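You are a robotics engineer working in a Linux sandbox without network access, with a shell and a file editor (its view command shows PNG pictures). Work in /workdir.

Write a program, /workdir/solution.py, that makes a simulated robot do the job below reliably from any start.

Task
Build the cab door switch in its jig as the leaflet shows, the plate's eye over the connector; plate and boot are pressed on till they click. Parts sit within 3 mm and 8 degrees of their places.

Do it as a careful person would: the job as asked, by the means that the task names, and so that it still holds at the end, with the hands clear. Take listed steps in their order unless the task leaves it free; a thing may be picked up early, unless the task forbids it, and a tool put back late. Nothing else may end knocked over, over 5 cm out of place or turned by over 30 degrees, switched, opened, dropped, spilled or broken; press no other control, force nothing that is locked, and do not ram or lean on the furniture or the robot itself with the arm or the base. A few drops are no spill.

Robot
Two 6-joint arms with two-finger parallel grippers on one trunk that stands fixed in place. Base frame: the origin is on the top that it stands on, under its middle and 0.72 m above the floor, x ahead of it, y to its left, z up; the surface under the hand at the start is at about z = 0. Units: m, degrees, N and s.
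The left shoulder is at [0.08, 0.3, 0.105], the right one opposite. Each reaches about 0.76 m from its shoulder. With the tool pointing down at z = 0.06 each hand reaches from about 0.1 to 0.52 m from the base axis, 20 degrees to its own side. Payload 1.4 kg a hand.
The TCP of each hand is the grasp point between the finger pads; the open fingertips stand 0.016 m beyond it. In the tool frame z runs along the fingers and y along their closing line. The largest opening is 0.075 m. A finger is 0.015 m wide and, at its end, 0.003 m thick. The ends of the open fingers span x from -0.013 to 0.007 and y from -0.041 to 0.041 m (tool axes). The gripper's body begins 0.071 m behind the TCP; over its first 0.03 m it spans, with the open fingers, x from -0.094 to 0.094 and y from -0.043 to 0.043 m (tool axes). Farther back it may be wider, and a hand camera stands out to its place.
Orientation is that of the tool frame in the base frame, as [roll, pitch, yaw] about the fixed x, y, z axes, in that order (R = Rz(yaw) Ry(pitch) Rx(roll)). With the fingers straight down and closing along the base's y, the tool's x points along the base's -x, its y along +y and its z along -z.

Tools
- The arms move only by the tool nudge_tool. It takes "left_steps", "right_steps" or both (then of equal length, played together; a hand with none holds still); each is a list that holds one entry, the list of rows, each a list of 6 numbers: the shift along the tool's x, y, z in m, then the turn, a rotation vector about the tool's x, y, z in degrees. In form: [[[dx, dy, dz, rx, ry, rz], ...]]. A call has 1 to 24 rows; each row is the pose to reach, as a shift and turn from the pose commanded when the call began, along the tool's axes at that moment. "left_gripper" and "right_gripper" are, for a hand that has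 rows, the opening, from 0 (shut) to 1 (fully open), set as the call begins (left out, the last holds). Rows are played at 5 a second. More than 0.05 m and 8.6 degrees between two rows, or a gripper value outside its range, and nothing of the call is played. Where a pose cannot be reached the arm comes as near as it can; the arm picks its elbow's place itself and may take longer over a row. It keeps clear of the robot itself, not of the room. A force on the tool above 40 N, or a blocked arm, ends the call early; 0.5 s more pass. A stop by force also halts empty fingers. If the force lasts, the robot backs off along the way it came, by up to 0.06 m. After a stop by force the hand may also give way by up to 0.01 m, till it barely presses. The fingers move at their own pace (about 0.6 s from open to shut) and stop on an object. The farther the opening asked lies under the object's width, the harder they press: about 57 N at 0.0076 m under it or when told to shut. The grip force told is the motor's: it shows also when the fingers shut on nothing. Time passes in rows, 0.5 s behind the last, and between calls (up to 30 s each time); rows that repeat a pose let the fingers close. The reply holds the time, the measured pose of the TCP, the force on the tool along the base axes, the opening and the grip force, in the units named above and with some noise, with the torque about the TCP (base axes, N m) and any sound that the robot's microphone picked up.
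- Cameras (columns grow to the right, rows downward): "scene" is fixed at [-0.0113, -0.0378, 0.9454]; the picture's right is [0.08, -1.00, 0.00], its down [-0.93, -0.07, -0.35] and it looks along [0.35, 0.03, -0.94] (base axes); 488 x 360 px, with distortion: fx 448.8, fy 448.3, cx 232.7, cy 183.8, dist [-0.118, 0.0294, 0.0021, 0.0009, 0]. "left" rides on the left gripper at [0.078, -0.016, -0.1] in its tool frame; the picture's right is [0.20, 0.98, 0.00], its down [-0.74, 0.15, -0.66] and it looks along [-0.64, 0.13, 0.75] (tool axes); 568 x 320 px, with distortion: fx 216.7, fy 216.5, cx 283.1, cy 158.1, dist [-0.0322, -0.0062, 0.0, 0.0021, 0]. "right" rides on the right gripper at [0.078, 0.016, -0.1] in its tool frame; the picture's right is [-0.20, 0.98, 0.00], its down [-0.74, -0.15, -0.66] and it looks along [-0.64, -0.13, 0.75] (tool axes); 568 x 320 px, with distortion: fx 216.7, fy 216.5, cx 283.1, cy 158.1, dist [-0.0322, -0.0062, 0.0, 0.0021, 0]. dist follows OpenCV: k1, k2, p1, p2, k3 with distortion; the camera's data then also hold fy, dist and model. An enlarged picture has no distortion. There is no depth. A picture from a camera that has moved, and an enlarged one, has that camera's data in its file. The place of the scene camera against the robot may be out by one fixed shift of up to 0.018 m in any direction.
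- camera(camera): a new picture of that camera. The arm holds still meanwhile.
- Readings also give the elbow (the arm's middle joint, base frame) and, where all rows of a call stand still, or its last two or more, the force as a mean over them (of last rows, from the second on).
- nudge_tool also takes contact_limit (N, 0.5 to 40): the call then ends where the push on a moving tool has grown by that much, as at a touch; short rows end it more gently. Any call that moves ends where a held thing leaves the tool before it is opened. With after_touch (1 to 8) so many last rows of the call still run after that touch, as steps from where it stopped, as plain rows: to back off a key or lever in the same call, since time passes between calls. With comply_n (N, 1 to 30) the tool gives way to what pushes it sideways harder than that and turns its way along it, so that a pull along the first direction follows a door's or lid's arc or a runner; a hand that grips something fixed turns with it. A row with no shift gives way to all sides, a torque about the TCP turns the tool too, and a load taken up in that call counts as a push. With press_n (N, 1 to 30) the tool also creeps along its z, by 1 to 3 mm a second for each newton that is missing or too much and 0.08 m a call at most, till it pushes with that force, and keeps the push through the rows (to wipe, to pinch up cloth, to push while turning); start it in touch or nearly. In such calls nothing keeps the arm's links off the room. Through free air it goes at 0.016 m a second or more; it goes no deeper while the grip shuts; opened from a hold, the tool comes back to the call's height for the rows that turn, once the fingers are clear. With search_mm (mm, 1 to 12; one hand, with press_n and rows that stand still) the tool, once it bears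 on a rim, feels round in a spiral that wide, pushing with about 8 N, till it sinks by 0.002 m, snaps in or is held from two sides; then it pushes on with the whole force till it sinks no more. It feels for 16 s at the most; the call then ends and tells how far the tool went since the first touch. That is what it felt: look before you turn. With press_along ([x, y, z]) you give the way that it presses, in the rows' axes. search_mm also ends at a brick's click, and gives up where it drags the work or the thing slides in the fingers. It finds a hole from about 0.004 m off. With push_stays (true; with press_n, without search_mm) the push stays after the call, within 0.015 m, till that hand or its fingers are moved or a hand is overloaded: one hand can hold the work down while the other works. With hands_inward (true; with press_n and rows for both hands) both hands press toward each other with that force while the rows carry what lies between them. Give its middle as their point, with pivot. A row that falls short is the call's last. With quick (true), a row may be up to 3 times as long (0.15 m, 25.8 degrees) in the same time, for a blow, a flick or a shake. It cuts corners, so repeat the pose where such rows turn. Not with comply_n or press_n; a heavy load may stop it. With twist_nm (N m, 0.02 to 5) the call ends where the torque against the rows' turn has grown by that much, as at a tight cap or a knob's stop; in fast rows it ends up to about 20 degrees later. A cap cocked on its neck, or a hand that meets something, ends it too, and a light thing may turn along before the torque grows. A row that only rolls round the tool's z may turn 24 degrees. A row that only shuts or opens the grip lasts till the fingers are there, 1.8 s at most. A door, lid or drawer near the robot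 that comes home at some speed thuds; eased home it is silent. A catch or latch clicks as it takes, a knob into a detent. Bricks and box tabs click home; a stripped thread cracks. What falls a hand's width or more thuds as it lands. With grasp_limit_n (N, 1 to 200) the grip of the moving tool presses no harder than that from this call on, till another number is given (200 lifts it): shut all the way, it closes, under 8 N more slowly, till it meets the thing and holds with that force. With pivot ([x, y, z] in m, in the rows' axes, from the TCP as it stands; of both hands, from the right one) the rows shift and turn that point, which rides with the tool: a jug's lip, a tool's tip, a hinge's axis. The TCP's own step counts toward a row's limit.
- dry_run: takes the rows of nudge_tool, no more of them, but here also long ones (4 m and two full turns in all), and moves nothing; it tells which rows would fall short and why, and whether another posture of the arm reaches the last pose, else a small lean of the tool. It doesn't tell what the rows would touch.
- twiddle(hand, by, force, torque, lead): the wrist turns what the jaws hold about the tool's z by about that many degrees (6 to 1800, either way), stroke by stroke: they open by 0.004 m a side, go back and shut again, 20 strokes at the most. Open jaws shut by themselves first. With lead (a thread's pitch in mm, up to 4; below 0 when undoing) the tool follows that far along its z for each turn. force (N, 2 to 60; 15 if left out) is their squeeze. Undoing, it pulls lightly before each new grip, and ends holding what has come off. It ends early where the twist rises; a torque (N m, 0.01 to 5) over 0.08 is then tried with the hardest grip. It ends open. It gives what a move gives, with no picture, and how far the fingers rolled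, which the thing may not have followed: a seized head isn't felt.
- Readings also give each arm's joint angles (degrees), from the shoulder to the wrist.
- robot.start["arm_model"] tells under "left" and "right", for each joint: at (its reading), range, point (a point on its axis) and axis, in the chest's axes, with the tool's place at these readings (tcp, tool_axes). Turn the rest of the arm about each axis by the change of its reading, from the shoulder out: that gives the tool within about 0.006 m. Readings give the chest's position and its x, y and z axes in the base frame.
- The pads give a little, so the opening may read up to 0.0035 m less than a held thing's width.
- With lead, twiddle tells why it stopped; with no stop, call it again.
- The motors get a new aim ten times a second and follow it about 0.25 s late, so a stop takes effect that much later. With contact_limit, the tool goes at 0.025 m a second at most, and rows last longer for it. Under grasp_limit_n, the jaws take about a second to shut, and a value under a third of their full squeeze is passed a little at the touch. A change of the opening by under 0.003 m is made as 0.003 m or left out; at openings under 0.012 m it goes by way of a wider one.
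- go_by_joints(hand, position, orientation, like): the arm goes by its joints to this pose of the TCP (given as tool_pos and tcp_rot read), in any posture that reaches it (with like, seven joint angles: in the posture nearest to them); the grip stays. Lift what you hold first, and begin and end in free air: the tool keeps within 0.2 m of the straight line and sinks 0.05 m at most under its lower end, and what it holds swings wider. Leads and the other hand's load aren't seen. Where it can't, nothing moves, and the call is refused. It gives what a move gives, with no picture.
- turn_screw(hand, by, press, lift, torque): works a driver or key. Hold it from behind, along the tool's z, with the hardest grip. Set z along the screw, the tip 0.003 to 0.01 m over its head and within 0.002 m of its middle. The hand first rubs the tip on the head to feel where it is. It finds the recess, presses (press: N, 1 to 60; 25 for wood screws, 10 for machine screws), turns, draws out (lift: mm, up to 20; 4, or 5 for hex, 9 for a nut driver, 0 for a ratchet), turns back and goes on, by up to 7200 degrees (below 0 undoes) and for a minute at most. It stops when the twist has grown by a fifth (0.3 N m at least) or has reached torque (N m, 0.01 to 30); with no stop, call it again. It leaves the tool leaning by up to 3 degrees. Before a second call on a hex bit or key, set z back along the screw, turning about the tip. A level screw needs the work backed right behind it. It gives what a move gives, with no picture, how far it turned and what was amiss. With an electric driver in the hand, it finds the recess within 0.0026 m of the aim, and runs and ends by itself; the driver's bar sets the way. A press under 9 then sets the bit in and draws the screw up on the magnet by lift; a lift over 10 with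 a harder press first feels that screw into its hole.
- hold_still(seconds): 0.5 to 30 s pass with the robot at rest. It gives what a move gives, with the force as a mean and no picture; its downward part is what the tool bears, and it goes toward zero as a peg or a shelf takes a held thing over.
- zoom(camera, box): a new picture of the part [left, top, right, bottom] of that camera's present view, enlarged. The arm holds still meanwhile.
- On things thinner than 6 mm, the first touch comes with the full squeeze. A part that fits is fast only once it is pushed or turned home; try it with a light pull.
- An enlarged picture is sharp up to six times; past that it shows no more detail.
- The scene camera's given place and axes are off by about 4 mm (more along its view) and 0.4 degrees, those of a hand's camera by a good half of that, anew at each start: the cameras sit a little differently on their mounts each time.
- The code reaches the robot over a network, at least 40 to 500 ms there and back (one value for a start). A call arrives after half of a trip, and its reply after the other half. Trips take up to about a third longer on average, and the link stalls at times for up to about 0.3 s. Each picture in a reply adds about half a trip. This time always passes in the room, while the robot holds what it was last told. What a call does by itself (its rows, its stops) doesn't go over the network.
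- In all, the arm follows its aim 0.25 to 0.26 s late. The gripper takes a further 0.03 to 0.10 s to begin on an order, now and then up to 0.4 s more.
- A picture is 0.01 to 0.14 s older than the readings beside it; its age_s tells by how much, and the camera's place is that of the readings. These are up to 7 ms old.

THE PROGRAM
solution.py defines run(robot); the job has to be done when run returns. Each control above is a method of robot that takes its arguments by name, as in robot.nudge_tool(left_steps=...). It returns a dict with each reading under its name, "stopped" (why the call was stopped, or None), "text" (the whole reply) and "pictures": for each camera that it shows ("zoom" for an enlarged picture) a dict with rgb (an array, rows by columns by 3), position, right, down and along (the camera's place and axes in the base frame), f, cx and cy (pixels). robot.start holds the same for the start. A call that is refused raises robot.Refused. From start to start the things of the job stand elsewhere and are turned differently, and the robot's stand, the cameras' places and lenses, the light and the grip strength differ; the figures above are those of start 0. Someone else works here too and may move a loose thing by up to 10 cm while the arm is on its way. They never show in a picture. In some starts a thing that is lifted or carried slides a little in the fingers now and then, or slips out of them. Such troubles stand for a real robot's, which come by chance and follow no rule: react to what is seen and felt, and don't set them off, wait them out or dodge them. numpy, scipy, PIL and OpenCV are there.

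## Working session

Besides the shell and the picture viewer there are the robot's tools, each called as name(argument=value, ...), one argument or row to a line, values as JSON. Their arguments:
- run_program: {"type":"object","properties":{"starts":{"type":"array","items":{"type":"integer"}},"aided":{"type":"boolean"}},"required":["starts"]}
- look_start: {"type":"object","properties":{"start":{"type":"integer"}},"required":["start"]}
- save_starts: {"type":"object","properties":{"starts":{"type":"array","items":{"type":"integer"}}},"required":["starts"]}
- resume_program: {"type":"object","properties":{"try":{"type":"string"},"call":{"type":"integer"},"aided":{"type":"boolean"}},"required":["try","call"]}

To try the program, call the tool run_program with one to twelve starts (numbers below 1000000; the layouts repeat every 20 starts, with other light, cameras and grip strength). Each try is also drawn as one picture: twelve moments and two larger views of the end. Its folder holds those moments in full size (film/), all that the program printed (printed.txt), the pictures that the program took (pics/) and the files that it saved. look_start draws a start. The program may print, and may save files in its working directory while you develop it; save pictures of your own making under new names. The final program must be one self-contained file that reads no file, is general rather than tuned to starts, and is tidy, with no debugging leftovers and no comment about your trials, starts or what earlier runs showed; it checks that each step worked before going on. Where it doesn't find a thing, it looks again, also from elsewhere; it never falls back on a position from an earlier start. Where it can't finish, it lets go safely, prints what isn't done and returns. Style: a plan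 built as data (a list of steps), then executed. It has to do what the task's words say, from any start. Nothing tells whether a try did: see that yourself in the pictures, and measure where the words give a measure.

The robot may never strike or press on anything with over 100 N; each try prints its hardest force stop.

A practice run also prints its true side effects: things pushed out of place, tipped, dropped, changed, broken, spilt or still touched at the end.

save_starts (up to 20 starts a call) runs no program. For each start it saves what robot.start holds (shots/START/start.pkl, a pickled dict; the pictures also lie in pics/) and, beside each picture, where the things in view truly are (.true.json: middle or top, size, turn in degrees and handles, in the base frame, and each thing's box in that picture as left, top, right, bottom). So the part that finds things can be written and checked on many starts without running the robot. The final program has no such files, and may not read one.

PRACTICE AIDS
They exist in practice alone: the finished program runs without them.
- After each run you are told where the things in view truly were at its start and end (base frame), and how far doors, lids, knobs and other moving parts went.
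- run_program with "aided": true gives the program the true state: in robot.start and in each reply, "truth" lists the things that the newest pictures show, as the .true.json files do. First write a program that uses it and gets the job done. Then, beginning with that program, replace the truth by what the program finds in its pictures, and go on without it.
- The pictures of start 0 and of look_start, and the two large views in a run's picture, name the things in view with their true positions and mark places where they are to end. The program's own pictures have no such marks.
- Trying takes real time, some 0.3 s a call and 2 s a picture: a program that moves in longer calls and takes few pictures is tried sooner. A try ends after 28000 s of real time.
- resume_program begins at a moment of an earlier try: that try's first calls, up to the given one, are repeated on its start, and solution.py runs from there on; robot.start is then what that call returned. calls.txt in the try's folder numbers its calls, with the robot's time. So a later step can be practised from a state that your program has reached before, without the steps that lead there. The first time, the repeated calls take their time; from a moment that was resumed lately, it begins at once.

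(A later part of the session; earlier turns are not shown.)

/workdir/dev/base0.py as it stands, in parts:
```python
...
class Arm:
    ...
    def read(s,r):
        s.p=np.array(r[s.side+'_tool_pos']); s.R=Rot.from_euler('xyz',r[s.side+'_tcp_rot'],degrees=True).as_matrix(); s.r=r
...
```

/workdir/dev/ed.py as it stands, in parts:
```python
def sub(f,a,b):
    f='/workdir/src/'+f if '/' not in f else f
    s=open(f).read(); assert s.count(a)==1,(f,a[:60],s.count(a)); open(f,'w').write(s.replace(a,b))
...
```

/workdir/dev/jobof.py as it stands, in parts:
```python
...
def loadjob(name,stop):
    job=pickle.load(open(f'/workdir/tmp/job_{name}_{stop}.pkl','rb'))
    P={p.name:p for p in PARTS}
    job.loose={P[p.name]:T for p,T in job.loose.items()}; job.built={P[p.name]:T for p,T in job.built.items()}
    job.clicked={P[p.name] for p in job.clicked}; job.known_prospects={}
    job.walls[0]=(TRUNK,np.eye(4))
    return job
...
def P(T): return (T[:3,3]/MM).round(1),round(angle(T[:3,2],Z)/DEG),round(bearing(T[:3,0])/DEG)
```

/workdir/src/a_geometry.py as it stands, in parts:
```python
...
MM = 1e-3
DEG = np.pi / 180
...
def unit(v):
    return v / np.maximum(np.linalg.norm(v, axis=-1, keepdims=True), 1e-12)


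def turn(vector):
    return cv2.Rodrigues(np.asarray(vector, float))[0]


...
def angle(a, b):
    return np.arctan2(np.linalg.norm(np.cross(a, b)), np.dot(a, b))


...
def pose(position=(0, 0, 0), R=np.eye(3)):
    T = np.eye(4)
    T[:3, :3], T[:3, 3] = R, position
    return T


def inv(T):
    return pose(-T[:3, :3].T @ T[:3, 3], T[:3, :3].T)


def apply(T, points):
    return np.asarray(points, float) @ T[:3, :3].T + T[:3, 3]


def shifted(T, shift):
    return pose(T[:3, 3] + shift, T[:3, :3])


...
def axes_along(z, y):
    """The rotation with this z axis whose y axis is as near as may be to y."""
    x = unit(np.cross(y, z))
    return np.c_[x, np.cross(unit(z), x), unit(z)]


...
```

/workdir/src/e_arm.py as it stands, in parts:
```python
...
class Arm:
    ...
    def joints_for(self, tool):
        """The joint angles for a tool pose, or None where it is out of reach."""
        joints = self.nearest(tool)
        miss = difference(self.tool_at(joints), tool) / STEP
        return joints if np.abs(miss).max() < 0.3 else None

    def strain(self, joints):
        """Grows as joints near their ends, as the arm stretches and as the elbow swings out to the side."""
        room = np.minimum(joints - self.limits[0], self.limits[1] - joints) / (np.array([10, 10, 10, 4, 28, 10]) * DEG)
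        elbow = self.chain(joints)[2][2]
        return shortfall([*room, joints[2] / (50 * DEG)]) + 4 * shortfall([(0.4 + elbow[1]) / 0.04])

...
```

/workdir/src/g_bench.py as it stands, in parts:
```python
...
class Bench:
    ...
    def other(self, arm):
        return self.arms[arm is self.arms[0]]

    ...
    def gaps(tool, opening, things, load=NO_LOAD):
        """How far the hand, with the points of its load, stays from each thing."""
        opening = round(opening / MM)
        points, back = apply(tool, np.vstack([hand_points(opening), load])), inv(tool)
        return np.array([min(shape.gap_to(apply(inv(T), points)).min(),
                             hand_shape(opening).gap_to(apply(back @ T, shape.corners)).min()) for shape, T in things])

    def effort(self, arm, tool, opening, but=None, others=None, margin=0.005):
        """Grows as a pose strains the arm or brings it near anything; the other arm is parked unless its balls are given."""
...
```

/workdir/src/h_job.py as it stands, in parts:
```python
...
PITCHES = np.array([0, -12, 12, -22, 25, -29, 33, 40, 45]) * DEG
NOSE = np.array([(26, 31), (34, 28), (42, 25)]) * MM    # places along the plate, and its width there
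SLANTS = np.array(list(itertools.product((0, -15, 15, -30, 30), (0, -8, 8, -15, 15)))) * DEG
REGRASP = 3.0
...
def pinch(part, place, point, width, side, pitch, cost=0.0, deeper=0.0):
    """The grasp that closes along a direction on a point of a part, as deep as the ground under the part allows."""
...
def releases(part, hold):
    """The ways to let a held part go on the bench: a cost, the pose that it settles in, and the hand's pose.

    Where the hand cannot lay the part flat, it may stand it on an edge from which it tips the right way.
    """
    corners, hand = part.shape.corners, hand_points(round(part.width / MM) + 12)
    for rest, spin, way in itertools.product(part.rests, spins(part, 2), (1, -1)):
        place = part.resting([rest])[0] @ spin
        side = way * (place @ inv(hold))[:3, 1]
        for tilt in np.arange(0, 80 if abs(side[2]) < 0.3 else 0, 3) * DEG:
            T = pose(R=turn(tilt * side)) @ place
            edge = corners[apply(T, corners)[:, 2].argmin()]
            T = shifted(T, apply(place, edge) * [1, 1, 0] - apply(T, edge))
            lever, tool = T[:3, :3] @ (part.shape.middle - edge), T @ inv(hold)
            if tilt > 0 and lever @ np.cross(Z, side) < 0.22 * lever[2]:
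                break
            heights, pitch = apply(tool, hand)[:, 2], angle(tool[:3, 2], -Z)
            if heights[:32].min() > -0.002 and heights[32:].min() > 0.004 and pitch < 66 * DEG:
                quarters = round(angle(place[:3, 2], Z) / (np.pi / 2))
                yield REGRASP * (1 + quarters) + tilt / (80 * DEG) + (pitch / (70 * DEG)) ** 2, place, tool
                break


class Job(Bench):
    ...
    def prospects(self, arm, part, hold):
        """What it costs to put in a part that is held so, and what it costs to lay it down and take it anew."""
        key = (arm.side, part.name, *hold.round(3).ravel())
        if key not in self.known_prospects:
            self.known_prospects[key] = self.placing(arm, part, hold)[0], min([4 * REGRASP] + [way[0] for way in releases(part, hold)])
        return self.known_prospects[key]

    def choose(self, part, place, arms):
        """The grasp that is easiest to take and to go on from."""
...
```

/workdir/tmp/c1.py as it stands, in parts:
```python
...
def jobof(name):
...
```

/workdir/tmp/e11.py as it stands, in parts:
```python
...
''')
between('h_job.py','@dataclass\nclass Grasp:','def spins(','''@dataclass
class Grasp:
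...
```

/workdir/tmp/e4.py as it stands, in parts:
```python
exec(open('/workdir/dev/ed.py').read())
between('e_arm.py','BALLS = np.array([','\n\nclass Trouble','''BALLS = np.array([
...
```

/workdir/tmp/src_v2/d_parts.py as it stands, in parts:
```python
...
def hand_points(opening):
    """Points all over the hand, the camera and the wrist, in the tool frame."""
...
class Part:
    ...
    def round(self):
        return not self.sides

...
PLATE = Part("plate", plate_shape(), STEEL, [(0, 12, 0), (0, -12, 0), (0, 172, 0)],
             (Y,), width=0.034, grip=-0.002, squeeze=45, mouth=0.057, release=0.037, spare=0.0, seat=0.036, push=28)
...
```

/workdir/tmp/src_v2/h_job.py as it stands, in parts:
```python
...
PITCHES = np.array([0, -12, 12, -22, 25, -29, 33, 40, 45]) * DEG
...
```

```bash
cd /workdir && cat src/b_shapes.py src/f_find.py; cat dev/mk.sh dev/jobof.py tmp/r17.py
```

```text
# ---------------------------------------------------------------- shapes

class Shape:
    """The edges, round outlines, convex pieces and some inner points of a thing. Built in mm, kept in m.

    An edge point shows where its two faces look to different sides of the line of sight; a sharp
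    edge is given two opposite faces, so that it always shows. The first marks edge points are
    those that tell the thing from others with a like outline.
    """

    def __init__(self, spacing=1.5):
        self.spacing = spacing
        self.edges = np.zeros((0, 4, 3))
        self.round = np.zeros((0, 6))
        self.corners = np.zeros((0, 3))
        self.inner = np.zeros((0, 3))
        self.solids = []
        self.marks = 0

    @property
    def middle(self):
        return (self.corners.min(axis=0) + self.corners.max(axis=0)) / 2

    def shares(self, length):
        n = max(2, int(round(length / self.spacing)))
        return (np.arange(n)[:, None] + 0.5) / n

    def add(self, points, tangents, faces):
        self.edges = np.vstack([self.edges, np.stack(np.broadcast_arrays(points * MM, unit(tangents), *faces), 1)])

    def line(self, *corners, faces=(Z, -Z)):
        for a, b in zip(np.array(corners, float), np.array(corners[1:], float)):
            self.add(a + self.shares(np.linalg.norm(b - a)) * (b - a), b - a, faces)

    def loop(self, outline, z):
        self.line(*[(x, y, z) for x, y in list(outline) + [outline[0]]])

    def ring(self, radius, z, x=0.0, y=0.0, arc=(0, 360), slopes=((0, 1), (0, -1))):
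        a = (arc[0] + (arc[1] - arc[0]) * self.shares(radius * (arc[1] - arc[0]) * DEG)) * DEG
        out = np.cos(a) * X + np.sin(a) * Y
        self.add([x, y, z] + radius * out, np.cross(Z, out), [nr * out + nz * Z for nr, nz in slopes])

    def solid(self, corners):
        corners = np.array(corners, float) * MM
        hull = ConvexHull(corners)
        self.solids.append(np.unique(hull.equations.round(7), axis=0))
        self.corners = np.vstack([self.corners, corners])
        spots = np.random.default_rng(0).uniform(hull.min_bound, hull.max_bound, (min(int(hull.area * 1e5), 200), 3))
        self.inner = np.vstack([self.inner, spots[(spots @ hull.equations[:, :3].T + hull.equations[:, 3]).max(axis=1) < -0.5 * MM]])

    def block(self, xs, ys, zs, edges=True):
        self.solid(list(itertools.product(xs, ys, zs)))
        if edges:
            outline = rectangle(xs, ys)
            for z in zs:
                self.loop(outline, z)
            for x, y in outline:
                self.line((x, y, zs[0]), (x, y, zs[1]))

    def post(self, profile, x=0.0, y=0.0):
        a = np.arange(16) * np.pi / 8
        self.solid([(x + r * np.cos(b), y + r * np.sin(b), z) for r, z in profile for b in a])

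    def lathe(self, profile, x=0.0, y=0.0):
        """A convex body of revolution about an upright axis; profile is (radius, z) from the bottom up."""
        self.post(profile, x, y)
        profile = np.array(profile, float)
        sides = np.diff(profile, axis=0)
        slopes = np.vstack([(0, -1), unit(sides[:, ::-1] * [1, -1]), (0, 1)])
        for k, (radius, z) in enumerate(profile):
            self.ring(radius, z, x, y, slopes=slopes[k:k + 2])
        for start, side, slope in zip(profile, sides, slopes[1:]):
            along = start + self.shares(np.linalg.norm(side)) * side
            self.round = np.vstack([self.round, np.c_[along * MM, np.tile([x * MM, y * MM, *slope], (len(along), 1))]])

    def outline(self, eye):
        """Edge points and their directions as seen from eye, and which of them show."""
        r, z, x, y, nr, nz = np.repeat(self.round, 2, axis=0).T
        cos = (r * nr - nz * (eye[2] - z)) / np.maximum(nr * np.hypot(eye[0] - x, eye[1] - y), 1e-9)
        a = np.arctan2(eye[1] - y, eye[0] - x) + np.arccos(np.clip(cos, -1, 1)) * np.tile([1, -1], len(self.round))
        rim = np.c_[x + r * np.cos(a), y + r * np.sin(a), z]
        along = unit(np.cross(np.c_[nr * np.cos(a), nr * np.sin(a), nz], rim - eye))
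        points, tangents, face, other_face = self.edges.transpose(1, 0, 2)
        shows = (face * (eye - points)).sum(axis=1) * (other_face * (eye - points)).sum(axis=1) <= 0
        return np.vstack([points, rim]), np.vstack([tangents, along]), np.r_[shows, np.abs(cos) < 1]

    def hides(self, eye, points, grow=-0.15 * MM):
        """Which points lie behind or inside the shape, grown by the given margin."""
        hidden, rays = np.zeros(len(points), bool), (points - eye).T
        for planes in self.solids:
            gap = (planes[:, :3] @ eye + planes[:, 3] - grow)[:, None]
            rate = planes[:, :3] @ rays
            if ((gap > 0) & (gap + rate > 0)).all(axis=1).any():
                continue
            t = -gap / np.where(np.abs(rate) < 1e-12, 1e-12, rate)
            hidden |= np.where(rate < 0, t, 0).max(axis=0) < np.minimum(np.where(rate >= 0, t, 1).min(axis=0), 1)
        return hidden

    def gap_to(self, points):
        """A lower bound of each point's distance from the shape; negative inside."""
        return np.min([(p[:, :3] @ points.T + p[:, 3:]).max(axis=0) for p in self.solids], axis=0)


def rectangle(xs, ys):
    return [(xs[0], ys[0]), (xs[1], ys[0]), (xs[1], ys[1]), (xs[0], ys[1])]



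# ---------------------------------------------------------------- finding things in pictures

CELL = 0.05
LIKELY, SURE = 0.42, 0.62


def on_bench(places):
    return (np.abs(places[..., :2] - [0.29, 0]) < [0.27, 0.42]).all(axis=-1)


def patches(view, look, shortest, longest):
    """The poses of the oblong patches of a colour, each facing both ways."""
    pixels = np.mgrid[:view.size[1]:3, :view.size[0]:3][::-1].transpose(1, 2, 0)
    places = view.on_level(pixels.reshape(-1, 2), 0.015)
    mask = look.holds(view.colours(pixels)) & view.open_to(places).reshape(pixels.shape[:2])
    labels = cv2.connectedComponents(mask.astype(np.uint8))[1].ravel()
    found = []
    for label in np.flatnonzero(np.bincount(labels)[1:] > 35) + 1:
        corners = cv2.boxPoints(cv2.minAreaRect((places[labels == label, :2] / MM).astype(np.float32))) * MM
        short, long = sorted((corners[1] - corners[0], corners[2] - corners[1]), key=np.linalg.norm)
        middle = np.r_[corners.mean(axis=0), 0]
        if shortest < np.linalg.norm(long) < longest and np.linalg.norm(short) > 0.018 and on_bench(middle):
            found += [pose(middle, turn(bearing(way * long) * Z)) for way in (1, -1)]
    return found


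def fit_fixture(shape, view, guess, reach):
    """A large thing's pose in a view whose camera may be off by some centimetres and degrees."""
    spread = np.array([10, 10, 10, 4, 4, 10]) * STEP
    starts = scan(shape, [view], [guess @ pose(R=turn(a * DEG * Z)) for a in range(-9, 10, 3)], slides(reach))
    fits = [fit_shape(shape, [view], T, spread, (6, 4, 3, 2, 1.2, 0.7)) for _, T in starts]
    return max(fits + [Fit(guess)], key=lambda fit: fit.score * min(fit.seen, 200))


def find_fixture(shape, views, look, shortest, longest):
    """The pose of a large thing that stands level on the bench, or None."""
    fits = [fit_fixture(shape, view, T, 0.03) for view in views for T in patches(view, look, shortest, longest)]
    best = max(fits + [Fit(np.eye(4))], key=lambda fit: fit.score * min(fit.seen, 300))
    if best.score > 0.55 and best.seen > 120:
        return pose(best.pose[:3, 3] * [1, 1, 0], turn(bearing(best.pose[:3, 0]) * Z))
    return None


def find_leaflets(views, jig):
    """The leaflets that stand behind the work, found by where they cut off the blue mat."""
    grid = np.stack(np.meshgrid(np.arange(0.25, 0.6, 0.002), np.arange(-0.44, 0.6, 0.01), 0.0), -1).reshape(-1, 3)
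    grid = grid[JIG.gap_to(apply(inv(jig), grid)) > 0.025]
    feet, seen = np.zeros((0, 3)), np.zeros((0, 3))
    for view in views:
        places = grid[view.open_to(grid - 0.004 * X) & view.open_to(grid + 0.02 * X)]
        if len(places):
            tones = view.colours(view.project(places[:, None] + np.outer([-4, 4, 9, 14, 20], X) * MM))
            blue = tones[:, :, 1] < -0.3
            feet = np.vstack([feet, places[blue[:, 0] & ~blue[:, 1:].any(axis=1) & (tones[:, 1:, 0].max(axis=1) > 4.7)]])
            seen = np.vstack([seen, np.c_[places[:, :2], blue[:, 0]]])
    leaflets = []
    while len(feet):
        lines = [(x, slope) for x in np.arange(0.25, 0.6, 0.004) for slope in np.arange(-0.2, 0.21, 0.04)]
        near = [feet[np.abs(feet[:, 0] - x - slope * feet[:, 1]) < 0.008] for x, slope in lines]
        foot = max(near, key=lambda points: len(np.unique(points[:, 1])) + len(points) / 100)
        ys = np.unique(foot[:, 1])
        ys = max(np.split(ys, np.flatnonzero(np.diff(ys) > 0.045) + 1), key=len)
        if len(ys) < 9:
            break
        foot = foot[(foot[:, 1] >= ys[0]) & (foot[:, 1] <= ys[-1])]
        slope, x = np.polyfit(foot[:, 1], foot[:, 0], 1)
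        y = (ys[0] + ys[-1]) / 2
        mat_behind = seen[(np.abs(seen[:, 0] - x - slope * seen[:, 1] - 0.05) < 0.03) & (np.abs(seen[:, 1] - y) < 0.4 * np.ptp(ys)), 2]
        print('  leaflet',round(x+slope*y,3),round(y,3),round(np.ptp(ys),2),len(mat_behind),round(mat_behind.mean(),2))
        real = mat_behind.sum() <= 0.15 * len(mat_behind)
        if real:
            leaflets.append((leaflet_shape(np.ptp(ys) / MM + 40), pose([x + slope * y, y, 0], turn(-slope * Z))))
        feet = feet[(np.abs(feet[:, 1] - y) > np.ptp(ys) / 2 + 0.005) | (not real) & (np.abs(feet[:, 0] - x - slope * feet[:, 1]) > 0.012)]
    return leaflets


def rating(part, view, fit):
    """How well a fit shows the part: by its edges, its colour and how much of it is in sight."""
    inner = apply(fit.pose, part.shape.inner)
    colours = view.colours(view.project(inner[view.open_to(inner)]))
    if len(colours) < 10:
        return 0.0
    colour = part.look.holds(colours).mean() / part.look.share
    value = fit.score * np.minimum([0.4 + 0.9 * fit.marks, len(colours) / len(inner) + 0.25, colour ** 2], 1).prod()
    if part.look is BROWN:
        around = apply(fit.pose, part.shape.middle) * [1, 1, 0] + slides(0.045)[::7]
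        around = around[view.open_to(around)]
        brown = around[view.colours(view.project(around))[:, 1] > 0.8 * np.median(colours[:, 1])]
        back = inv(fit.pose)
        value *= (1 + part.shape.hides(apply(back, view.eye), apply(back, brown), 1.5 * MM).sum()) / (1 + len(brown))
    return value


def shows_spring(view, housing):
    """Whether the coil shows down the bore of the housing at this pose, and nowhere over its top."""
    def wiry(points):
        points = apply(housing, points)
        points = points[view.inside(view.project(points))]
        return WIRE.holds(view.colours(view.project(points))).mean() if len(points) > 40 else np.nan
    grid, eye = slides(0.013), apply(inv(housing), view.eye)
    radii = np.linalg.norm(grid, axis=1)
    coil, top = grid[radii < 0.0065] + 0.03 * Z, grid[np.abs(radii - 0.0115) < 0.001] + 0.0358 * Z
    mouth = coil + (eye - coil) * 0.0058 / (eye[2] - 0.03)
    print('    spring',wiry(coil[np.linalg.norm(mouth[:, :2], axis=1) < 0.008]),wiry(top))
    return wiry(coil[np.linalg.norm(mouth[:, :2], axis=1) < 0.008]) > 0.35 and wiry(top) < 0.12


def refit(part, view, guess, reach, turns=(0,)):
    """The rating and the fit of the part near a guessed pose."""
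    seen, middle = part.seen_in(view, guess[:3, 3]), pose(apply(guess, part.shape.middle))
    poses = [middle @ pose(R=turn(a * DEG * Z)) @ inv(middle) @ guess for a in turns]
    tilt = 10 if part is PLATE else 4
    fits = [fit_shape(part.shape, [seen], T, np.array([5, 5, 5, tilt, tilt, 8]) * STEP, (3, 2, 1.2, 0.7, 0.5))
            for _, T in scan(part.shape, [seen], poses, slides(reach), 2)]
    return max([(rating(part, view, fit), fit) for fit in fits] + [(0.0, Fit(guess))], key=first)


def busy_cells(part, view):
    """The middles of the squares of bench in which the view shows corners or curves near the part's colour."""
    pixels = np.argwhere(view.corners[4:-4:2, 4:-4:2] > part.look.contrast)[:20000, ::-1] * 2 + 4
    if len(pixels) == 0:
        return []
    places = view.on_level(pixels[part.look.holds(view.colours(pixels))], 0.012)
    places = places[view.open_to(places) & on_bench(places)]
    cells, counts = np.unique(np.round(places[:, :2] / CELL), axis=0, return_counts=True)
    return np.c_[cells * CELL, 0 * counts][counts >= 5]


def detect(part, view, rests, cells):
    """The (rating, pose) pairs of whatever in these squares may be the part, lying in one of these ways."""
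    shifts, found = slides(0.6 * CELL), []
    for rest in rests:
        poses, hits = part.resting([rest]), []
        for cell in cells:
            hits += scan(part.shape, [part.seen_in(view, cell)], [shifted(T, cell) for T in poses], shifts, 4)
        for _, T in distinct(part, hits, 4):
            value, fit = refit(part, view, T, 0.002)
            found.append((value, fit.pose))
    return found


def alike(part, A, B, distance=0.012, degrees=25):
    """Whether two poses show the part lying the same way at the same place."""
    ways = angle(A[:3, 2], B[:3, 2]) if part.round else np.linalg.norm(difference(A, B)[3:])
    ways = min(ways, np.pi - ways) if part is SPRING else ways
    return ways < degrees * DEG and np.linalg.norm((apply(A, part.shape.middle) - apply(B, part.shape.middle))[:2]) < distance


def distinct(part, rated, count):
    """The best of the (rating, pose, ...) items whose poses differ from one another."""
    kept = []
    for item in sorted(rated, key=lambda item: -item[0]):
        if len(kept) < count and not any(alike(part, item[1], other[1]) for other in kept):
            kept.append(item)
    return kept


def cross_check(part, views, rated):
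    """Rates the likeliest poses anew by all the views that show their places."""
    poses = [T for value, T in distinct(part, rated, 7) if value > 0.3]
    totals, weights = np.zeros(len(poses)), np.full(len(poses), 0.15)
    for view in views:
        for k, T in enumerate(poses):
            share = view.open_to(apply(T, part.shape.inner)).mean()
            if share > 0.7:
                totals[k] += share * refit(part, view, T, 0.012, (-4, 0, 4))[0]
                weights[k] += share
    return list(zip(totals / weights, poses))


@dataclass
class Belief:
    """A pose and its covariance, sharpened look by look while the hand moves about."""
    pose: np.ndarray
    covariance: np.ndarray
    camera: np.ndarray

    def add(self, fit, view):
        shift, swing = np.linalg.norm(difference(view.camera, self.camera).reshape(2, 3), axis=1)
        drift = np.repeat([0.5 * MM + 0.01 * shift + 3 * MM * swing, 0.2 * DEG + 0.02 * swing], 3)
        before = self.covariance + np.diag(drift ** 2)
        ray = np.r_[unit(fit.pose[:3, 3] - view.eye), 0, 0, 0]
        noise = np.linalg.inv(fit.information + np.eye(6)) + np.diag((0.3 * STEP) ** 2) + np.outer(ray, ray) * (3 * MM) ** 2
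        gain = before @ np.linalg.inv(before + noise)
        self.pose = moved(self.pose, gain @ difference(fit.pose, self.pose))
        self.covariance, self.camera = before - gain @ before, view.camera
#!/bin/bash
# mk.sh [extra files]: dev build with recorder
cd /workdir; cat src/[a-y]_*.py "$@" dev/rec.py > solution.py; python3 -m py_compile solution.py && wc -l solution.py
exec(open('/workdir/dev/fake.py').read())
def loadjob(name,stop):
    job=pickle.load(open(f'/workdir/tmp/job_{name}_{stop}.pkl','rb'))
    P={p.name:p for p in PARTS}
    job.loose={P[p.name]:T for p,T in job.loose.items()}; job.built={P[p.name]:T for p,T in job.built.items()}
    job.clicked={P[p.name] for p in job.clicked}; job.known_prospects={}
    job.walls[0]=(TRUNK,np.eye(4))
    return job
def setarm(job,L,i):
    for a in job.arms:
        for e in L[i::-1]:
            if a.side+'_tool_pos' in e['r']: a.take(e['r']); a.aim=a.joints; break
def viewat(job,L,i):
    setarm(job,L,i); arm=job.arms[L[i]['kw']['camera']=='left']
    v=View(pic(L[i]),arm.tool@arm.mount); v.blockers=[arm.blocker()]
    return arm,v
def P(T): return (T[:3,3]/MM).round(1),round(angle(T[:3,2],Z)/DEG),round(bearing(T[:3,0])/DEG)
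exec(open('/workdir/dev/jobof.py').read())
import time
job=loadjob('021_start147',171); t=time.time()
for a in job.arms: a.fix=a.shift
for k in range(3):
    g=job.choose(PLATE,job.loose[PLATE],job.arms); a=g.arm; q=a.joints_for(g.tool)
    print(round(time.time()-t),a.side,round(g.cost,2),g.point,g.opening,P(g.tool),(a.room(q,g.opening,[job.other(a).parked_balls])/MM).round(),(job.gaps(g.tool,g.opening,job.boards+job.walls[:1])/MM).round(1),(inv(g.place)@g.tool)[:3,1].round(2)); a.mishaps.append(g.tool)
for f in sorted(glob.glob('/workdir/tmp/job_*_0.pkl')):
    name=f[17:-6]; job=loadjob(name,0); del job.walls[1:]; print(name); find_leaflets(job.views(),job.jig)
```

look_start(
  start=7,
)

```text
clock: 0.0
left_tool_pos: [0.3884, 0.2206, 0.115]
left_tcp_rot: [-179.8, -0.8, 179.9]
left_contact_force: [-0.2, -0.1, 0.2]
left_moment: [-0.02, -0.01, 0.01]
left_opening: 0.075
left_grasp_force: 0.0
left_joint angles: [11.9, 25.0, 0.0, 76.4, 79.3, 89.6, 11.8]
left_elbow: [0.189, 0.2731, 0.344]
right_tool_pos: [0.3978, -0.2951, 0.1334]
right_tcp_rot: [179.4, 0.8, -179.9]
right_contact_force: [0.3, 0.1, 0.9]
right_moment: [0.01, -0.02, 0.01]
right_opening: 0.075
right_grasp_force: 0.0
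right_joint angles: [0.5, 24.1, 0.0, 73.3, 81.8, 89.4, 0.4]
right_elbow: [0.1879, -0.2988, 0.346]
chest position: [-0.0, 0.0, 0.1049]
chest axes: [[1.0, 0.0, 0.0], [0.0, 1.0, 0.0], [0.0, 0.0, 1.0]]
pictures: runs/023_start7/pics/000_scene.png, runs/023_start7/pics/000_right.png, runs/023_start7/pics/000_left.png
```

```bash
cd /workdir && ls runs | tail -30; ls runs/021_start147; ls runs/021_start147/pics | wc -l; cat dev/fake.py | head -80; cat dev/rec.py
```

```text
017_start123
017_start124
017_start125
017_start126
017_start127
017_start131
017_start133
017_start134
017_start135
017_start139
018_start0
018_start12
018_start7
019_start0
019_start10
019_start4
020_start127
020_start133
020_start134
020_start139
021_start142
021_start147
021_start148
021_start149
021_start150
021_start156
021_start157
021_start158
022_start7
023_start7
calls.txt
debug.txt
film
film.png
log.pkl
pics
printed.txt
solution.py
330
# kinematics-only stand-in and replay of recorded tries
exec(open('/workdir/dev/lib.py').read())
class End(Exception): pass
class Replay:
    class Refused(Exception): pass
    def __init__(s,run,verbose=False):
        s.L=load(run); s.start=s.L[0]['r']; s.i=0; s.verbose=verbose
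    def __getattr__(s,name):
        def call(**kw):
            s.i+=1
            if s.i>=len(s.L): raise End('end of log')
            e=s.L[s.i]
            if e['tag']!=name or (name=='zoom' and kw['camera']!=e['kw']['camera']): raise End(f'diverged at {s.i}: {name} vs {e["tag"]}')
            return e['r']
        return call
NAMES={'housing':'brown switch housing','spring':'coil spring','plunger':'white plunger','plate':'steel switch plate','boot':'black rubber boot'}
def true_things(L):
    D={}
    for e in L:
        for t in e['r'].get('truth',[]): D.setdefault(t['name'],t)
    return D
def mosaic(views,sc=1500):
    xs=np.arange(0.56,0.0,-1/sc); ys=np.arange(0.4,-0.4,-1/sc); P=np.stack(np.broadcast_arrays(xs[:,None],ys[None],0.0),-1)
    out=np.zeros(P.shape,np.float32); best=np.zeros(P.shape[:2])
    for v in views:
        px=v.project(P); ok=v.open_to(P.reshape(-1,3)).reshape(P.shape[:2])
        w=ok*(-unit(P-v.eye)[...,2]); im=cv2.remap(v.rgb,px.astype(np.float32),None,cv2.INTER_LINEAR)
        out[w>best]=im[w>best]; best=np.maximum(best,w)
    return out[:,:,::-1].astype(np.uint8).copy(),lambda p:(int((0.4-p[1])*sc),int((0.56-p[0])*sc))
def refresh(b):
    for arm,q,v in b.views:
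        T=arm.tool_at(q); v.camera=T@arm.mount; v.blockers=[(v.blockers[0][0],T,v.blockers[0][2])]
    return [v for _,_,v in b.views]
# overlays: record the best fit per (shape, views) while replaying
FITS=[]; KEEP=[]
_fit_shape=fit_shape
def fit_shape(shape,views,*a,**k):
    f=_fit_shape(shape,views,*a,**k)
    for v in views if KEEP else []:
        old=[e for e in FITS if e['rgb'] is v.rgb and e['shape'] is shape]
        if old and old[0]['fit'].score>=f.score: continue
        e=dict(rgb=v.rgb,shape=shape,fit=f,px=v.edges_of(shape,f.pose)[2],)
        if old: old[0].update(e)
        else: FITS.append(e)
    return f
def overlays(r,ids,sc=1.0,cols=3,gamma=0.8,out='/workdir/tmp/a.png'):
    ims=[];names=[]
    for i in ids:
        if not r.L[i]['r']['pictures']: continue
        rgb=pic(r.L[i])['rgb']; im=cv2.resize((255*(rgb[:,:,::-1]/255.)**gamma).astype(np.uint8),None,fx=sc,fy=sc,interpolation=cv2.INTER_CUBIC); nm=str(i)
        for k,e in enumerate([e for e in FITS if np.shares_memory(e['rgb'],rgb)]):
            nm+=f" {e['fit'].score:.2f}"
            for p in e['px']: cv2.circle(im,tuple(int(round(c*16)) for c in (p+0.5)*sc-0.5),8,[(0,0,255),(255,0,255),(0,255,255),(0,255,0)][k%4],-1,cv2.LINE_AA,4)
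        ims.append(im); names.append(nm)
    cv2.imwrite(out,tile(ims,cols,names))
def pics(r): return [i for i,e in enumerate(r.L) if i and e['r']['pictures']]
def replay(name,fn=None,quiet=True):
    import io,contextlib
    r=Replay(name); FITS.clear(); KEEP.append(1); buf=io.StringIO()
    try:
        with contextlib.redirect_stdout(buf if quiet else sys.stdout): (fn or run)(r)
    except End as e: print(e)
    r.out=buf.getvalue(); return r
MOVES=[]
_play=Arm.play
def play(self,aims,*a,**k):
    q0,a0=self.joints,self.aim; r=_play(self,aims,*a,**k)
    MOVES.append(dict(i=self.robot.i,side=self.side,q0=q0,a0=a0,aims=np.array(aims),q=self.joints,F=self.force,M=np.array(self.reply[self.side+'_moment']),arm=self,said=r)); return r
Arm.play=play


import pickle as _pickle, traceback as _tb, time as _time
class _Rec:
    def __init__(s,robot):
        s._r=robot; s.Refused=robot.Refused; s.log=[]; s.old=[]
        if 'RESUME' in globals():
            s.old=_pickle.load(open('/workdir/runs/%s/log.pkl'%RESUME[0],'rb'))[:RESUME[1]+1]
            s.start=s._old()
        else:
            s.start=robot.start; s._add('start',{},robot.start)
    def _old(s):
        e=s.old[len(s.log)]; s.log.append(e); r=dict(e['r'])
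        r['pictures']={c:{**p,'rgb':cv2.imdecode(np.frombuffer(p['png'],np.uint8),1)} for c,p in r['pictures'].items()}
        if len(s.log)==len(s.old): print('--- live from',len(s.log),r['clock'],s._r.start['clock'])
        return r
    def _add(s,name,kw,r):
        o={k:v for k,v in r.items() if k!='pictures'}
        o['pictures']={c:{**{k:v for k,v in p.items() if k!='rgb'},'png':cv2.imencode('.png',np.ascontiguousarray(p['rgb']))[1].tobytes()} for c,p in r.get('pictures',{}).items()}
        s.log.append(dict(tag=name,kw=kw,r=o))
    def __getattr__(s,name):
        def call(**kw):
            if len(s.log)<len(s.old): return s._old()
            r=getattr(s._r,name)(**kw); s._add(name,kw,r); return r
        return call
_inner_run=run
def run(robot):
    r=_Rec(robot); t=_time.process_time()
    import io,contextlib
    buf=io.StringIO()
    try:
        with contextlib.redirect_stdout(buf): _inner_run(r)
    except Exception: print(_tb.format_exc()[-700:])
    finally:
        open('debug.txt','w').write(buf.getvalue()); ls=['','']+buf.getvalue().split('\n'); print('troubles',sum(l.startswith('  the ') or l.startswith('  no ') for l in ls),ls[-2][:60])
        _pickle.dump(r.log,open('log.pkl','wb')); print('calls',len(r.log),'pics',sum(len(e['r']['pictures']) for e in r.log),'cpu',round(_time.process_time()-t))
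```

View /workdir/runs/023_start7/pics/000_scene.png

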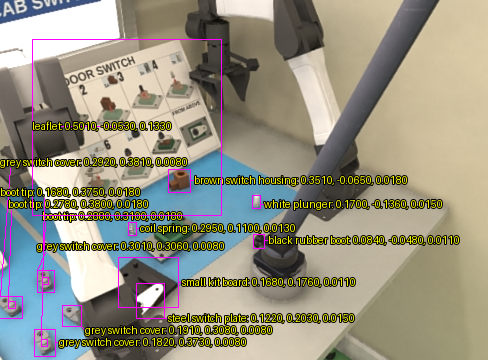

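```bash
cd /workdir && cat runs/021_start147/debug.txt | grep -v '^    ' | sed -n 1,200p | cut -c1-170 | tail -75
```

```text
right joints allow a turn about the
  at grasp [ -2.8   0.6 -64.2   0.1   0.   -0.3] [-0.1 -0.1  0.6]
   !! right None row 1 (row 1: the arm would meet the robot's body; short by 0.009 m and 0.0 degrees)
right joints allow a turn about the
  at grasp [ -2.7   0.7 -64.1   0.1   0.   -0.3] [ 1.1 -0.2  0.5]
   !! right None row 1 (row 1: the arm would meet the robot's body; short by 0.009 m and 0.0 degrees)
right joints allow a turn about the
  the fingers do not get round the plate
  examine plate [(0.59, [120.0, 224.0, 13.0], 15, -90), (0.31, [119.0, 226.0, 11.0], 17, -64)]
   !! right None row 11 (row 11: the arm would meet the robot's body; short by 0.004 m and 0.0 degrees)
right joints allow a turn about t
  examine plate [(0.7, [120.0, 222.0, 14.0], 15, -91), (0.21, [119.0, 226.0, 11.0], 17, -64)]
grasp plate right 10.97 [120. 215.  19.] tilt 45 head 89
   !! right None row 13 (row 13: the arm would meet the robot's body; short by 0.003 m and 0.0 degrees)
right joints allow a turn about t
  at grasp [  0.3  -0.3 -64.8   0.3   0.4  -0.2] [ 0.4  0.2 -0.2]
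   !! right None row 1 (row 1: the arm would meet the robot's body; short by 0.006 m and 1.0 degrees)
right joints allow a turn about the
  at grasp [  0.3  -0.3 -64.6   0.3   0.4  -0.2] [ 0.6 -0.3  0.8]
   !! right None row 1 (row 1: the arm would meet the robot's body; short by 0.009 m and 1.0 degrees)
right joints allow a turn about the
  at grasp [  0.4  -0.2 -64.4   0.3   0.4  -0.2] [0.3 0.6 0.7]
   !! right None row 1 (row 1: the arm would meet the robot's body; short by 0.009 m and 0.0 degrees)
right joints allow a turn about the
  at grasp [  0.4  -0.2 -64.3   0.3   0.4  -0.2] [ 0.1 -0.9 -0.1]
   !! right None row 1 (row 1: the arm would meet the robot's body; short by 0.009 m and 0.0 degrees)
right joints allow a turn about the
  at grasp [  0.6  -0.2 -64.3   0.3   0.5  -0.2] [-0.2  0.4  0.6]
   !! right None row 1 (row 1: the arm would meet the robot's body; short by 0.009 m and 0.0 degrees)
right joints allow a turn about the
  at grasp [  0.6  -0.2 -64.2   0.3   0.5  -0.2] [-0.5 -0.4  1.1]
   !! right None row 1 (row 1: the arm would meet the robot's body; short by 0.009 m and 0.0 degrees)
right joints allow a turn about the
  at grasp [  0.6  -0.1 -64.1   0.3   0.5  -0.2] [0.5 0.9 0. ]
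   !! right None row 1 (row 1: the arm would meet the robot's body; short by 0.009 m and 0.0 degrees)
right joints allow a turn about the
  the fingers do not get round the plate
  examine plate [(0.58, [119.0, 224.0, 13.0], 15, -90)]
   !! right None row 11 (row 11: the arm would meet the robot's body; short by 0.003 m and 0.0 degrees)
right joints allow a turn about t
  examine plate [(0.7, [120.0, 222.0, 14.0], 15, -91)]
grasp plate right 11.96 [120. 214.  20.] tilt 45 head 89
   !! right None row 14 (row 14: the arm would meet the robot's body; short by 0.005 m and 1.0 degrees)
right joints allow a turn about t
  at grasp [ -1.9  -0.8 -66.5   0.    0.1  -0.2] [ 0.9 -0.6  0.5]
   !! right None row 1 (row 1: the arm would meet the robot's body; short by 0.008 m and 0.0 degrees)
right joints allow a turn about the
  at grasp [ -1.8  -0.8 -66.5   0.    0.1  -0.2] [ 0.2 -0.5  1. ]
   !! right None row 1 (row 1: the arm would meet the robot's body; short by 0.009 m and 0.0 degrees)
right joints allow a turn about the
  at grasp [ -1.4  -1.1 -66.4   0.    0.1  -0.2] [-0.4 -0.3  0.8]
   !! right None row 1 (row 1: the arm would meet the robot's body; short by 0.009 m and 0.0 degrees)
right joints allow a turn about the
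  at grasp [ -1.5  -0.9 -66.1   0.    0.1  -0.2] [-0.8 -1.1  0.1]
   !! right None row 1 (row 1: the arm would meet the robot's body; short by 0.009 m and 0.0 degrees)
right joints allow a turn about the
  at grasp [ -1.4  -0.7 -66.1   0.    0.2  -0.2] [-0.5 -0.4  0.1]
   !! right None row 1 (row 1: the arm would meet the robot's body; short by 0.009 m and 0.0 degrees)
right joints allow a turn about the
  at grasp [ -1.7  -0.9 -65.5   0.    0.1  -0.3] [-0.3  0.8  0.6]
   !! right None row 1 (row 1: the arm would meet the robot's body; short by 0.009 m and 0.0 degrees)
right joints allow a turn about the
  at grasp [ -1.7  -0.9 -65.2   0.    0.2  -0.3] [ 0.1 -0.2 -0.5]
   !! right None row 1 (row 1: the arm would meet the robot's body; short by 0.009 m and 0.0 degrees)
right joints allow a turn about the
  the fingers do not get round the plate
  examine plate [(0.61, [119.0, 224.0, 13.0], 15, -90)]
   !! right None row 10 (row 10: the arm would meet the robot's body; short by 0.004 m and 0.0 degrees)
right joints allow a turn about t
  examine plate [(0.71, [120.0, 222.0, 14.0], 15, -91), (0.19, [118.0, 183.0, 12.0], 9, 92)]
grasp plate right 12.71 [120. 214.  20.] tilt 45 head 89
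   !! right None row 14 (row 14: the arm would meet the robot's body; short by 0.004 m and 0.0 degrees)
right joints allow a turn about t
  at grasp [ -0.5  -1.1 -64.8   0.2   0.2  -0.3] [-0.5  1.2  0.5]
   !! right None row 1 (row 1: the arm would meet the robot's body; short by 0.007 m and 1.0 degrees)
```

```bash
cd /workdir && export OMP_NUM_THREADS=1 OPENBLAS_NUM_THREADS=1 && dev/mk.sh && cat dev/lib.py | head -30 && cat > tmp/r18.py <<'E'
exec(open('/workdir/dev/jobof.py').read())
import time
job=loadjob('021_start147',171); t=time.time()
for a in job.arms: a.fix=a.shift
place=job.loose[PLATE]; print(P(place),place[:3,:3].round(2),P(job.boards[0][1]))
print((apply(place,[[0,0,0],[0.042,0,0],[0.053,0,0],[-.017,0,0],[0,.017,-.0094],[0,-.017,-.0094]])/MM).round(1))
print((apply(inv(job.boards[0][1])@place,[[0,0,0],[0.042,0,0],[0.053,0,0],[-.017,0,0],[0,.017,-.0094],[0,-.017,-.0094]])/MM).round(1))
res=[]
arm=job.arms[1]
for arm in job.arms:
  for along,width in [(0.026,0.031),(0.034,0.028),(0.042,0.025)]:
    for skew in range(-60,61,15):
      for roll in (-20,-10,0,10,20):
        for way in (1,-1):
          side=way*place[:3,:3]@turn(skew*DEG*Z)@turn(roll*DEG*X)@Y
          if abs(side[2])>0.5: continue
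          for pitch in PITCHES:
            g=pinch(PLATE,place,[along,0,MM],width,side,pitch,0,0)
            q=arm.joints_for(g.tool)
            if q is None: continue
            room=arm.room(q,width+0.012,[job.other(arm).parked_balls])
            if room.min()<0.012: continue
            gb=job.gaps(g.tool,width+0.012,job.boards+job.walls[:1]); gp=job.gaps(g.tool,width+0.008,[(PLATE.shape,place)])[0]
            if gb.min()<0.001: continue
            e=job.effort(arm,g.tool,width+0.012,PLATE)
            res.append((round(e,2),arm.side,along,skew,roll,way,round(pitch/DEG),(room/MM).round(),(gb/MM).round(1),round(gp/MM,1),round(arm.strain(q),2)))
res.sort(key=first)
for r in res[:30]: print(*r)
print([r for r in res if r[4]==0][:5])
print(time.time()-t)
E
timeout 550 python3 tmp/r18.py
```

```text
1988 solution.py
import glob,sys
sys.path.insert(0,'/workdir/dev')
from util import *
for f in sorted(glob.glob('/workdir/src/[a-y]_*.py')):
    exec(compile(open(f).read(),f,'exec'))
def campose(p):
    R=np.c_[p['right'],p['down'],p['along']]
    u,_,v=np.linalg.svd(R)
    return pose(p['position'],u@v)
def toolpose(r,side):
    return pose(r[side+'_tool_pos'],Rotation.from_euler('xyz',r[side+'_tcp_rot'],degrees=True).as_matrix())
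def draw(view,items,sc=1,crop=None):
    im=cv2.resize(view.rgb[:,:,::-1],None,fx=sc,fy=sc,interpolation=cv2.INTER_CUBIC)
    for k,(shape,T) in enumerate(items):
        _,_,px,n=view.edges_of(shape,T)
        for p in px: cv2.circle(im,tuple(int(round(c*16)) for c in (p+0.5)*sc-0.5),10,[(0,0,255),(255,0,255),(0,255,255),(0,255,0),(255,255,0),(0,128,255)][k%6],-1,cv2.LINE_AA,4)
    return im
def straight(p):
    p=dict(p)
    if 'dist' in p:
        K=np.array([[p['f'],0,p['cx']],[0,p.get('fy',p['f']),p['cy']],[0,0,1]]); K2=K.copy(); K2[1,1]=p['f']
        p['rgb']=cv2.undistort(np.ascontiguousarray(p['rgb']),K,np.array(p['dist'],float),None,K2)
    return p
def truth(s):
    import json
    D={}
    for f in glob.glob(f'/workdir/shots/{s}/pics/*.true.json'):
        j=json.load(open(f))
        if isinstance(j,dict): j=[v for v in j.values() if isinstance(v,list)][0] if any(isinstance(v,list) for v in j.values()) else []
        for t in j:
(array([119.8, 223.1,  13.7]), 15, -90) [[-0.01  1.    0.02]
 [-0.97 -0.01  0.25]
 [ 0.25 -0.01  0.97]] (array([167.6, 177.8,  -0. ]), 0, 8)
[[119.8 223.1  13.7]
 [119.5 182.4  24.4]
 [119.4 171.8  27.1]
 [120.  239.5   9.4]
 [136.7 220.5   4.4]
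 [102.7 220.9   4.9]]
[[-41.   51.4  13.7]
 [-47.   11.2  24.4]
 [-48.5   0.7  27.1]
 [-38.6  67.7   9.4]
 [-24.7  46.5   4.4]
 [-58.3  51.6   4.9]]
0.01 left 0.042 45 20 1 -12 [ 38.  97.  39. 276.] [ 5.1 20.6] -0.2 0.0
0.03 left 0.042 30 20 1 -12 [ 25.  69.  42. 252.] [ 4.6 19.6] 1.3 0.0
0.14 left 0.042 45 20 1 -22 [ 47.  95.  38. 271.] [ 4.1 24.5] -0.0 0.0
0.15 left 0.042 45 10 1 -12 [ 19. 106.  41. 303.] [ 4.  19.3] -0.7 0.0
0.26 left 0.034 30 20 1 -12 [ 18.  72.  38. 260.] [ 5.9 15. ] 0.9 0.0
0.41 left 0.042 15 20 1 -22 [ 26.  34.  42. 216.] [ 3.4 20.2] 2.2 0.0
0.54 left 0.034 30 20 1 -22 [ 30.  69.  37. 245.] [ 3.2 18. ] 0.6 0.0
0.82 left 0.042 60 10 1 -22 [ 36. 112.  37. 321.] [ 2.7 22.3] -0.8 0.0
0.9 left 0.042 0 20 1 -22 [ 13.  20.  36. 212.] [ 3. 16.] 4.0 0.0
0.91 left 0.042 30 20 1 -22 [ 37.  66.  41. 238.] [ 2.6 23. ] 0.7 0.0
0.97 left 0.042 0 20 1 -29 [ 25.  15.  35. 195.] [ 2.8 16. ] 3.7 0.0
1.04 left 0.034 15 20 1 -22 [ 19.  38.  34. 223.] [ 3.  13.5] 2.7 0.0
1.05 left 0.042 15 20 1 -29 [ 38.  31.  40. 203.] [ 2.4 20.7] 2.7 0.0
1.1 right 0.042 60 10 1 -22 [213. 136.  14.  14.] [ 2.7 22.3] -0.8 0.0
1.16 left 0.026 30 20 1 -22 [ 23.  72.  32. 253.] [ 3.3 11.7] 1.1 0.0
1.21 left 0.034 45 20 1 -22 [ 40. 102.  34. 279.] [ 2.3 19.8] -0.5 0.0
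1.23 left 0.034 30 20 1 -29 [ 40.  66.  36. 238.] [ 2.2 18.6] 0.8 0.0
1.31 left 0.042 60 10 1 -12 [ 30. 112.  38. 325.] [ 2.2 17.7] -0.9 0.0
1.33 left 0.034 45 20 1 -12 [ 31. 103.  35. 284.] [ 2.3 16.6] 0.3 0.0
1.4 left 0.042 60 20 1 25 [ 16.  95.  18. 328.] [4.7 8.5] -0.6 0.0
1.58 left 0.042 30 20 1 0 [ 14.  72.  39. 275.] [6.  7.8] 0.5 0.0
1.59 left 0.042 45 20 1 -29 [ 55.  95.  37. 267.] [ 1.9 26.6] -0.0 0.0
1.64 left 0.034 60 10 1 -12 [ 23. 119.  34. 332.] [ 2.  15.7] -0.7 0.0
1.66 left 0.042 60 20 1 -22 [ 56. 103.  35. 303.] [ 1.8 22.1] -0.7 0.0
1.68 left 0.034 15 20 1 -29 [ 30.  35.  33. 211.] [ 2.2 13.4] 2.9 0.0
1.74 left 0.042 45 20 1 0 [ 31.  99.  37. 289.] [5.5 6.8] -0.2 0.0
1.97 right 0.042 60 20 1 -22 [231. 131.  13.  22.] [ 1.8 22.1] -0.7 0.0
2.04 left 0.042 60 20 1 -12 [ 52. 102.  35. 306.] [ 1.4 21. ] -0.7 0.0
2.04 left 0.042 60 20 1 12 [ 31. 100.  26. 313.] [3.4 7.4] -0.6 0.0
2.07 left 0.034 45 20 1 -29 [ 47. 101.  34. 275.] [ 1.4 21.6] -0.5 0.0
[(np.float64(2.87), 'left', 0.042, -45, 0, 1, 0, array([ 15.,  69.,  15., 319.]), array([ 1.5, 10.8]), np.float64(-1.0), np.float64(0.0))]
15.970589876174927
```

```bash
cd /workdir && export OMP_NUM_THREADS=1 OPENBLAS_NUM_THREADS=1 && cat > tmp/r19.py <<'E'
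exec(open('/workdir/dev/jobof.py').read())
import time
job=loadjob('021_start147',171); t=time.time()
for a in job.arms: a.fix=a.shift
place=job.loose[PLATE]
res=[]
width=0.018
for arm in job.arms:
    for skew in range(0,360,10):
      for roll in (-8,-4,0,4,8):
          side=place[:3,:3]@turn(skew*DEG*Z)@turn(roll*DEG*X)@Y
          for pitch in np.arange(-45,46,5)*DEG:
            R=axes_along(unit(side*side[2]-Z),side)@turn(-pitch*Y)
            tool=pose(apply(place,[0,0,0.003])-0.016*R[:,2],R)
            low=apply(inv(place)@tool,hand_points(18))[:16,2].min()
            tool=shifted(tool,(0.0022-low)*place[:3,2])
            q=arm.joints_for(tool)
            if q is None: continue
            room=arm.room(q,width+0.010,[job.other(arm).parked_balls])
            if room.min()<0.008: continue
            gb=job.gaps(tool,width+0.010,job.boards+job.walls[:1])
            e=job.effort(arm,tool,width+0.010,PLATE)
            res.append((round(e,2),arm.side,skew,roll,round(pitch/DEG),round(angle(R[:,2],-place[:3,2])/DEG),(room/MM).round(),(gb/MM).round(1),round(arm.strain(q),2),round((0.0022-low)/MM,1)))
res.sort(key=first)
for r in res[:14]: print(*r)
print()
for r in [r for r in res if r[3]==0][:12]: print(*r)
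print(time.time()-t)
E
timeout 550 python3 tmp/r19.py
```

```text
0.14 left 90 8 -40 40 [ 16. 178.  28. 417.] [ 5.6 16.3] 0.0 4.0
0.21 left 100 8 -40 37 [ 17. 188.  27. 426.] [ 5.8 15.4] 0.0 3.8
0.23 left 100 8 -35 33 [ 16. 187.  27. 425.] [ 8.9 15.3] 0.0 3.5
0.29 left 100 8 -30 28 [ 15. 185.  28. 423.] [ 8.8 14.7] 0.0 3.1
0.33 left 90 8 -35 35 [ 13. 177.  29. 417.] [ 8.9 15.6] 0.0 3.7
0.36 left 110 8 -40 35 [ 19. 197.  25. 435.] [ 8. 14.] 0.0 3.7
0.57 left 80 8 -35 37 [ 12. 168.  26. 408.] [ 3.9 17.3] 0.0 3.8
0.6 left 110 8 -35 30 [ 13. 196.  26. 433.] [ 8.6 13.5] 0.0 3.3
0.63 left 90 8 -30 30 [ 11. 176.  29. 416.] [ 8.9 14.9] 0.0 3.3
0.78 left 90 8 -20 21 [ 11. 174.  29. 414.] [ 9.  14.4] 0.0 2.5
0.8 left 90 8 -25 25 [ 10. 175.  29. 415.] [ 8.9 14.6] 0.0 2.9
0.94 left 120 4 -40 32 [ 11. 209.  23. 447.] [ 8.5 12.2] 0.0 2.7
0.97 left 100 8 -25 23 [ 10. 184.  28. 422.] [ 8.8 13.9] 0.0 2.7
1.16 left 120 8 -40 33 [ 10. 207.  23. 444.] [ 8.4 12.6] 0.0 3.5

12.98 left 50 0 -40 49 [ 11. 136.  14. 338.] [-3.6 13.3] 0.0 3.0
13.89 left 60 0 -40 47 [  8. 156.  18. 364.] [-3.6 14.2] 0.0 2.8
29.96 left 40 0 -40 51 [ 13. 109.  10. 314.] [-8.4 12.9] 0.0 3.1
38.46 left 60 0 -45 52 [ 16. 154.  17. 359.] [-4.9 14. ] 0.0 3.1
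40.32 left 50 0 -45 54 [ 19. 129.  13. 328.] [-4.5 13.1] 0.0 3.2
52.41 left 70 0 -45 49 [ 12. 163.  21. 385.] [-7.9 16. ] 0.0 3.0
60.91 left 40 0 -45 56 [ 21. 103.   9. 301.] [-9.9 12.8] 0.0 3.3
27.94537925720215
```

```bash
cd /workdir && export OMP_NUM_THREADS=1 OPENBLAS_NUM_THREADS=1 && cat > tmp/e12.py <<'E'
exec(open('/workdir/dev/ed.py').read())
h='h_job.py'
sub(h,"(0, -8, 8, -15, 15)","(0, -10, 10, -20, 20)")
sub(h,"np.array([(26, 31), (34, 28), (42, 25)]) * MM","np.array([(34, 27), (42, 24)]) * MM")
sub(h,"80 if abs(side[2]) < 0.3 else 0","80 if abs(side[2]) < 0.5 else 0")
E
cat dev/ed.py; python3 tmp/e12.py; cat > tmp/r17.py <<'E'
exec(open('/workdir/dev/jobof.py').read())
import time
job=loadjob('021_start147',171); t=time.time()
for a in job.arms: a.fix=a.shift
for k in range(3):
    g=job.choose(PLATE,job.loose[PLATE],job.arms); a=g.arm; q=a.joints_for(g.tool)
    print(round(time.time()-t),a.side,round(g.cost,2),g.point,g.opening,P(g.tool),(a.room(q,g.opening,[job.other(a).parked_balls])/MM).round(),(job.gaps(g.tool,g.opening,job.boards+job.walls[:1])/MM).round(1),(inv(g.place)@g.tool)[:3,1].round(2),job.prospects(a,PLATE,inv(g.tool)@g.place)); a.mishaps.append(g.tool)
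    print([(round(c,2),P(p),P(t_)) for c,p,t_ in releases(PLATE,inv(g.tool)@g.place)])
E
timeout 500 python3 tmp/r17.py
```

```text
def sub(f,a,b):
    f='/workdir/src/'+f if '/' not in f else f
    s=open(f).read(); assert s.count(a)==1,(f,a[:60],s.count(a)); open(f,'w').write(s.replace(a,b))
def between(f,a,b,new):
    f='/workdir/src/'+f
    s=open(f).read(); assert s.count(a)==1,(f,a,s.count(a)); i=s.index(a); j=s.index(b,i) if b else len(s); open(f,'w').write(s[:i]+new+s[j:])
7 left 9.07 [np.float64(0.042), 0, 0.001] 0.041999999999999996 (array([117.3, 178.4,  33. ]), 152, 102) [ 13.  20.  37. 212.] [ 1.8 14. ] [-0.    0.94  0.34] (inf, np.float64(3.198074830025664))
[(np.float64(3.51), (array([-17.5,   0. ,  11.1]), 12, 0), (array([21.5, -9.6, 27. ]), 148, -175)), (np.float64(3.2), (array([-18. ,   0. ,  11.1]), 12, 0), (array([27.5, -2.3, 28.2]), 149, -167)), (np.float64(3.2), (array([-18. ,   0. ,  11.1]), 12, 0), (array([27.5, -2.3, 28.2]), 149, -167))]
14 left 9.45 [np.float64(0.042), 0, 0.001] 0.041999999999999996 (array([119.4, 185.4,  38. ]), 166, 59) [  8. 108.  18. 331.] [1.6 9.8] [ 0.5   0.87 -0.  ] (inf, np.float64(3.0246631415322223))
[(np.float64(3.06), (array([-17.5,   0. ,  11.1]), 12, 0), (array([26.3,  0.3, 18. ]), 170, 150)), (np.float64(3.02), (array([-18. ,   0. ,  11.1]), 12, 0), (array([20.7, -0.3, 33.6]), 169, 150)), (np.float64(3.02), (array([-18. ,   0. ,  11.1]), 12, 0), (array([20.7, -0.3, 33.6]), 169, 150))]
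21 left 10.07 [np.float64(0.042), 0, 0.001] 0.041999999999999996 (array([117.3, 178.4,  33. ]), 152, 102) [ 13.  20.  37. 212.] [ 1.8 14. ] [-0.    0.94  0.34] (inf, np.float64(3.198074830025664))
[(np.float64(3.51), (array([-17.5,   0. ,  11.1]), 12, 0), (array([21.5, -9.6, 27. ]), 148, -175)), (np.float64(3.2), (array([-18. ,   0. ,  11.1]), 12, 0), (array([27.5, -2.3, 28.2]), 149, -167)), (np.float64(3.2), (array([-18. ,   0. ,  11.1]), 12, 0), (array([27.5, -2.3, 28.2]), 149, -167))]
```

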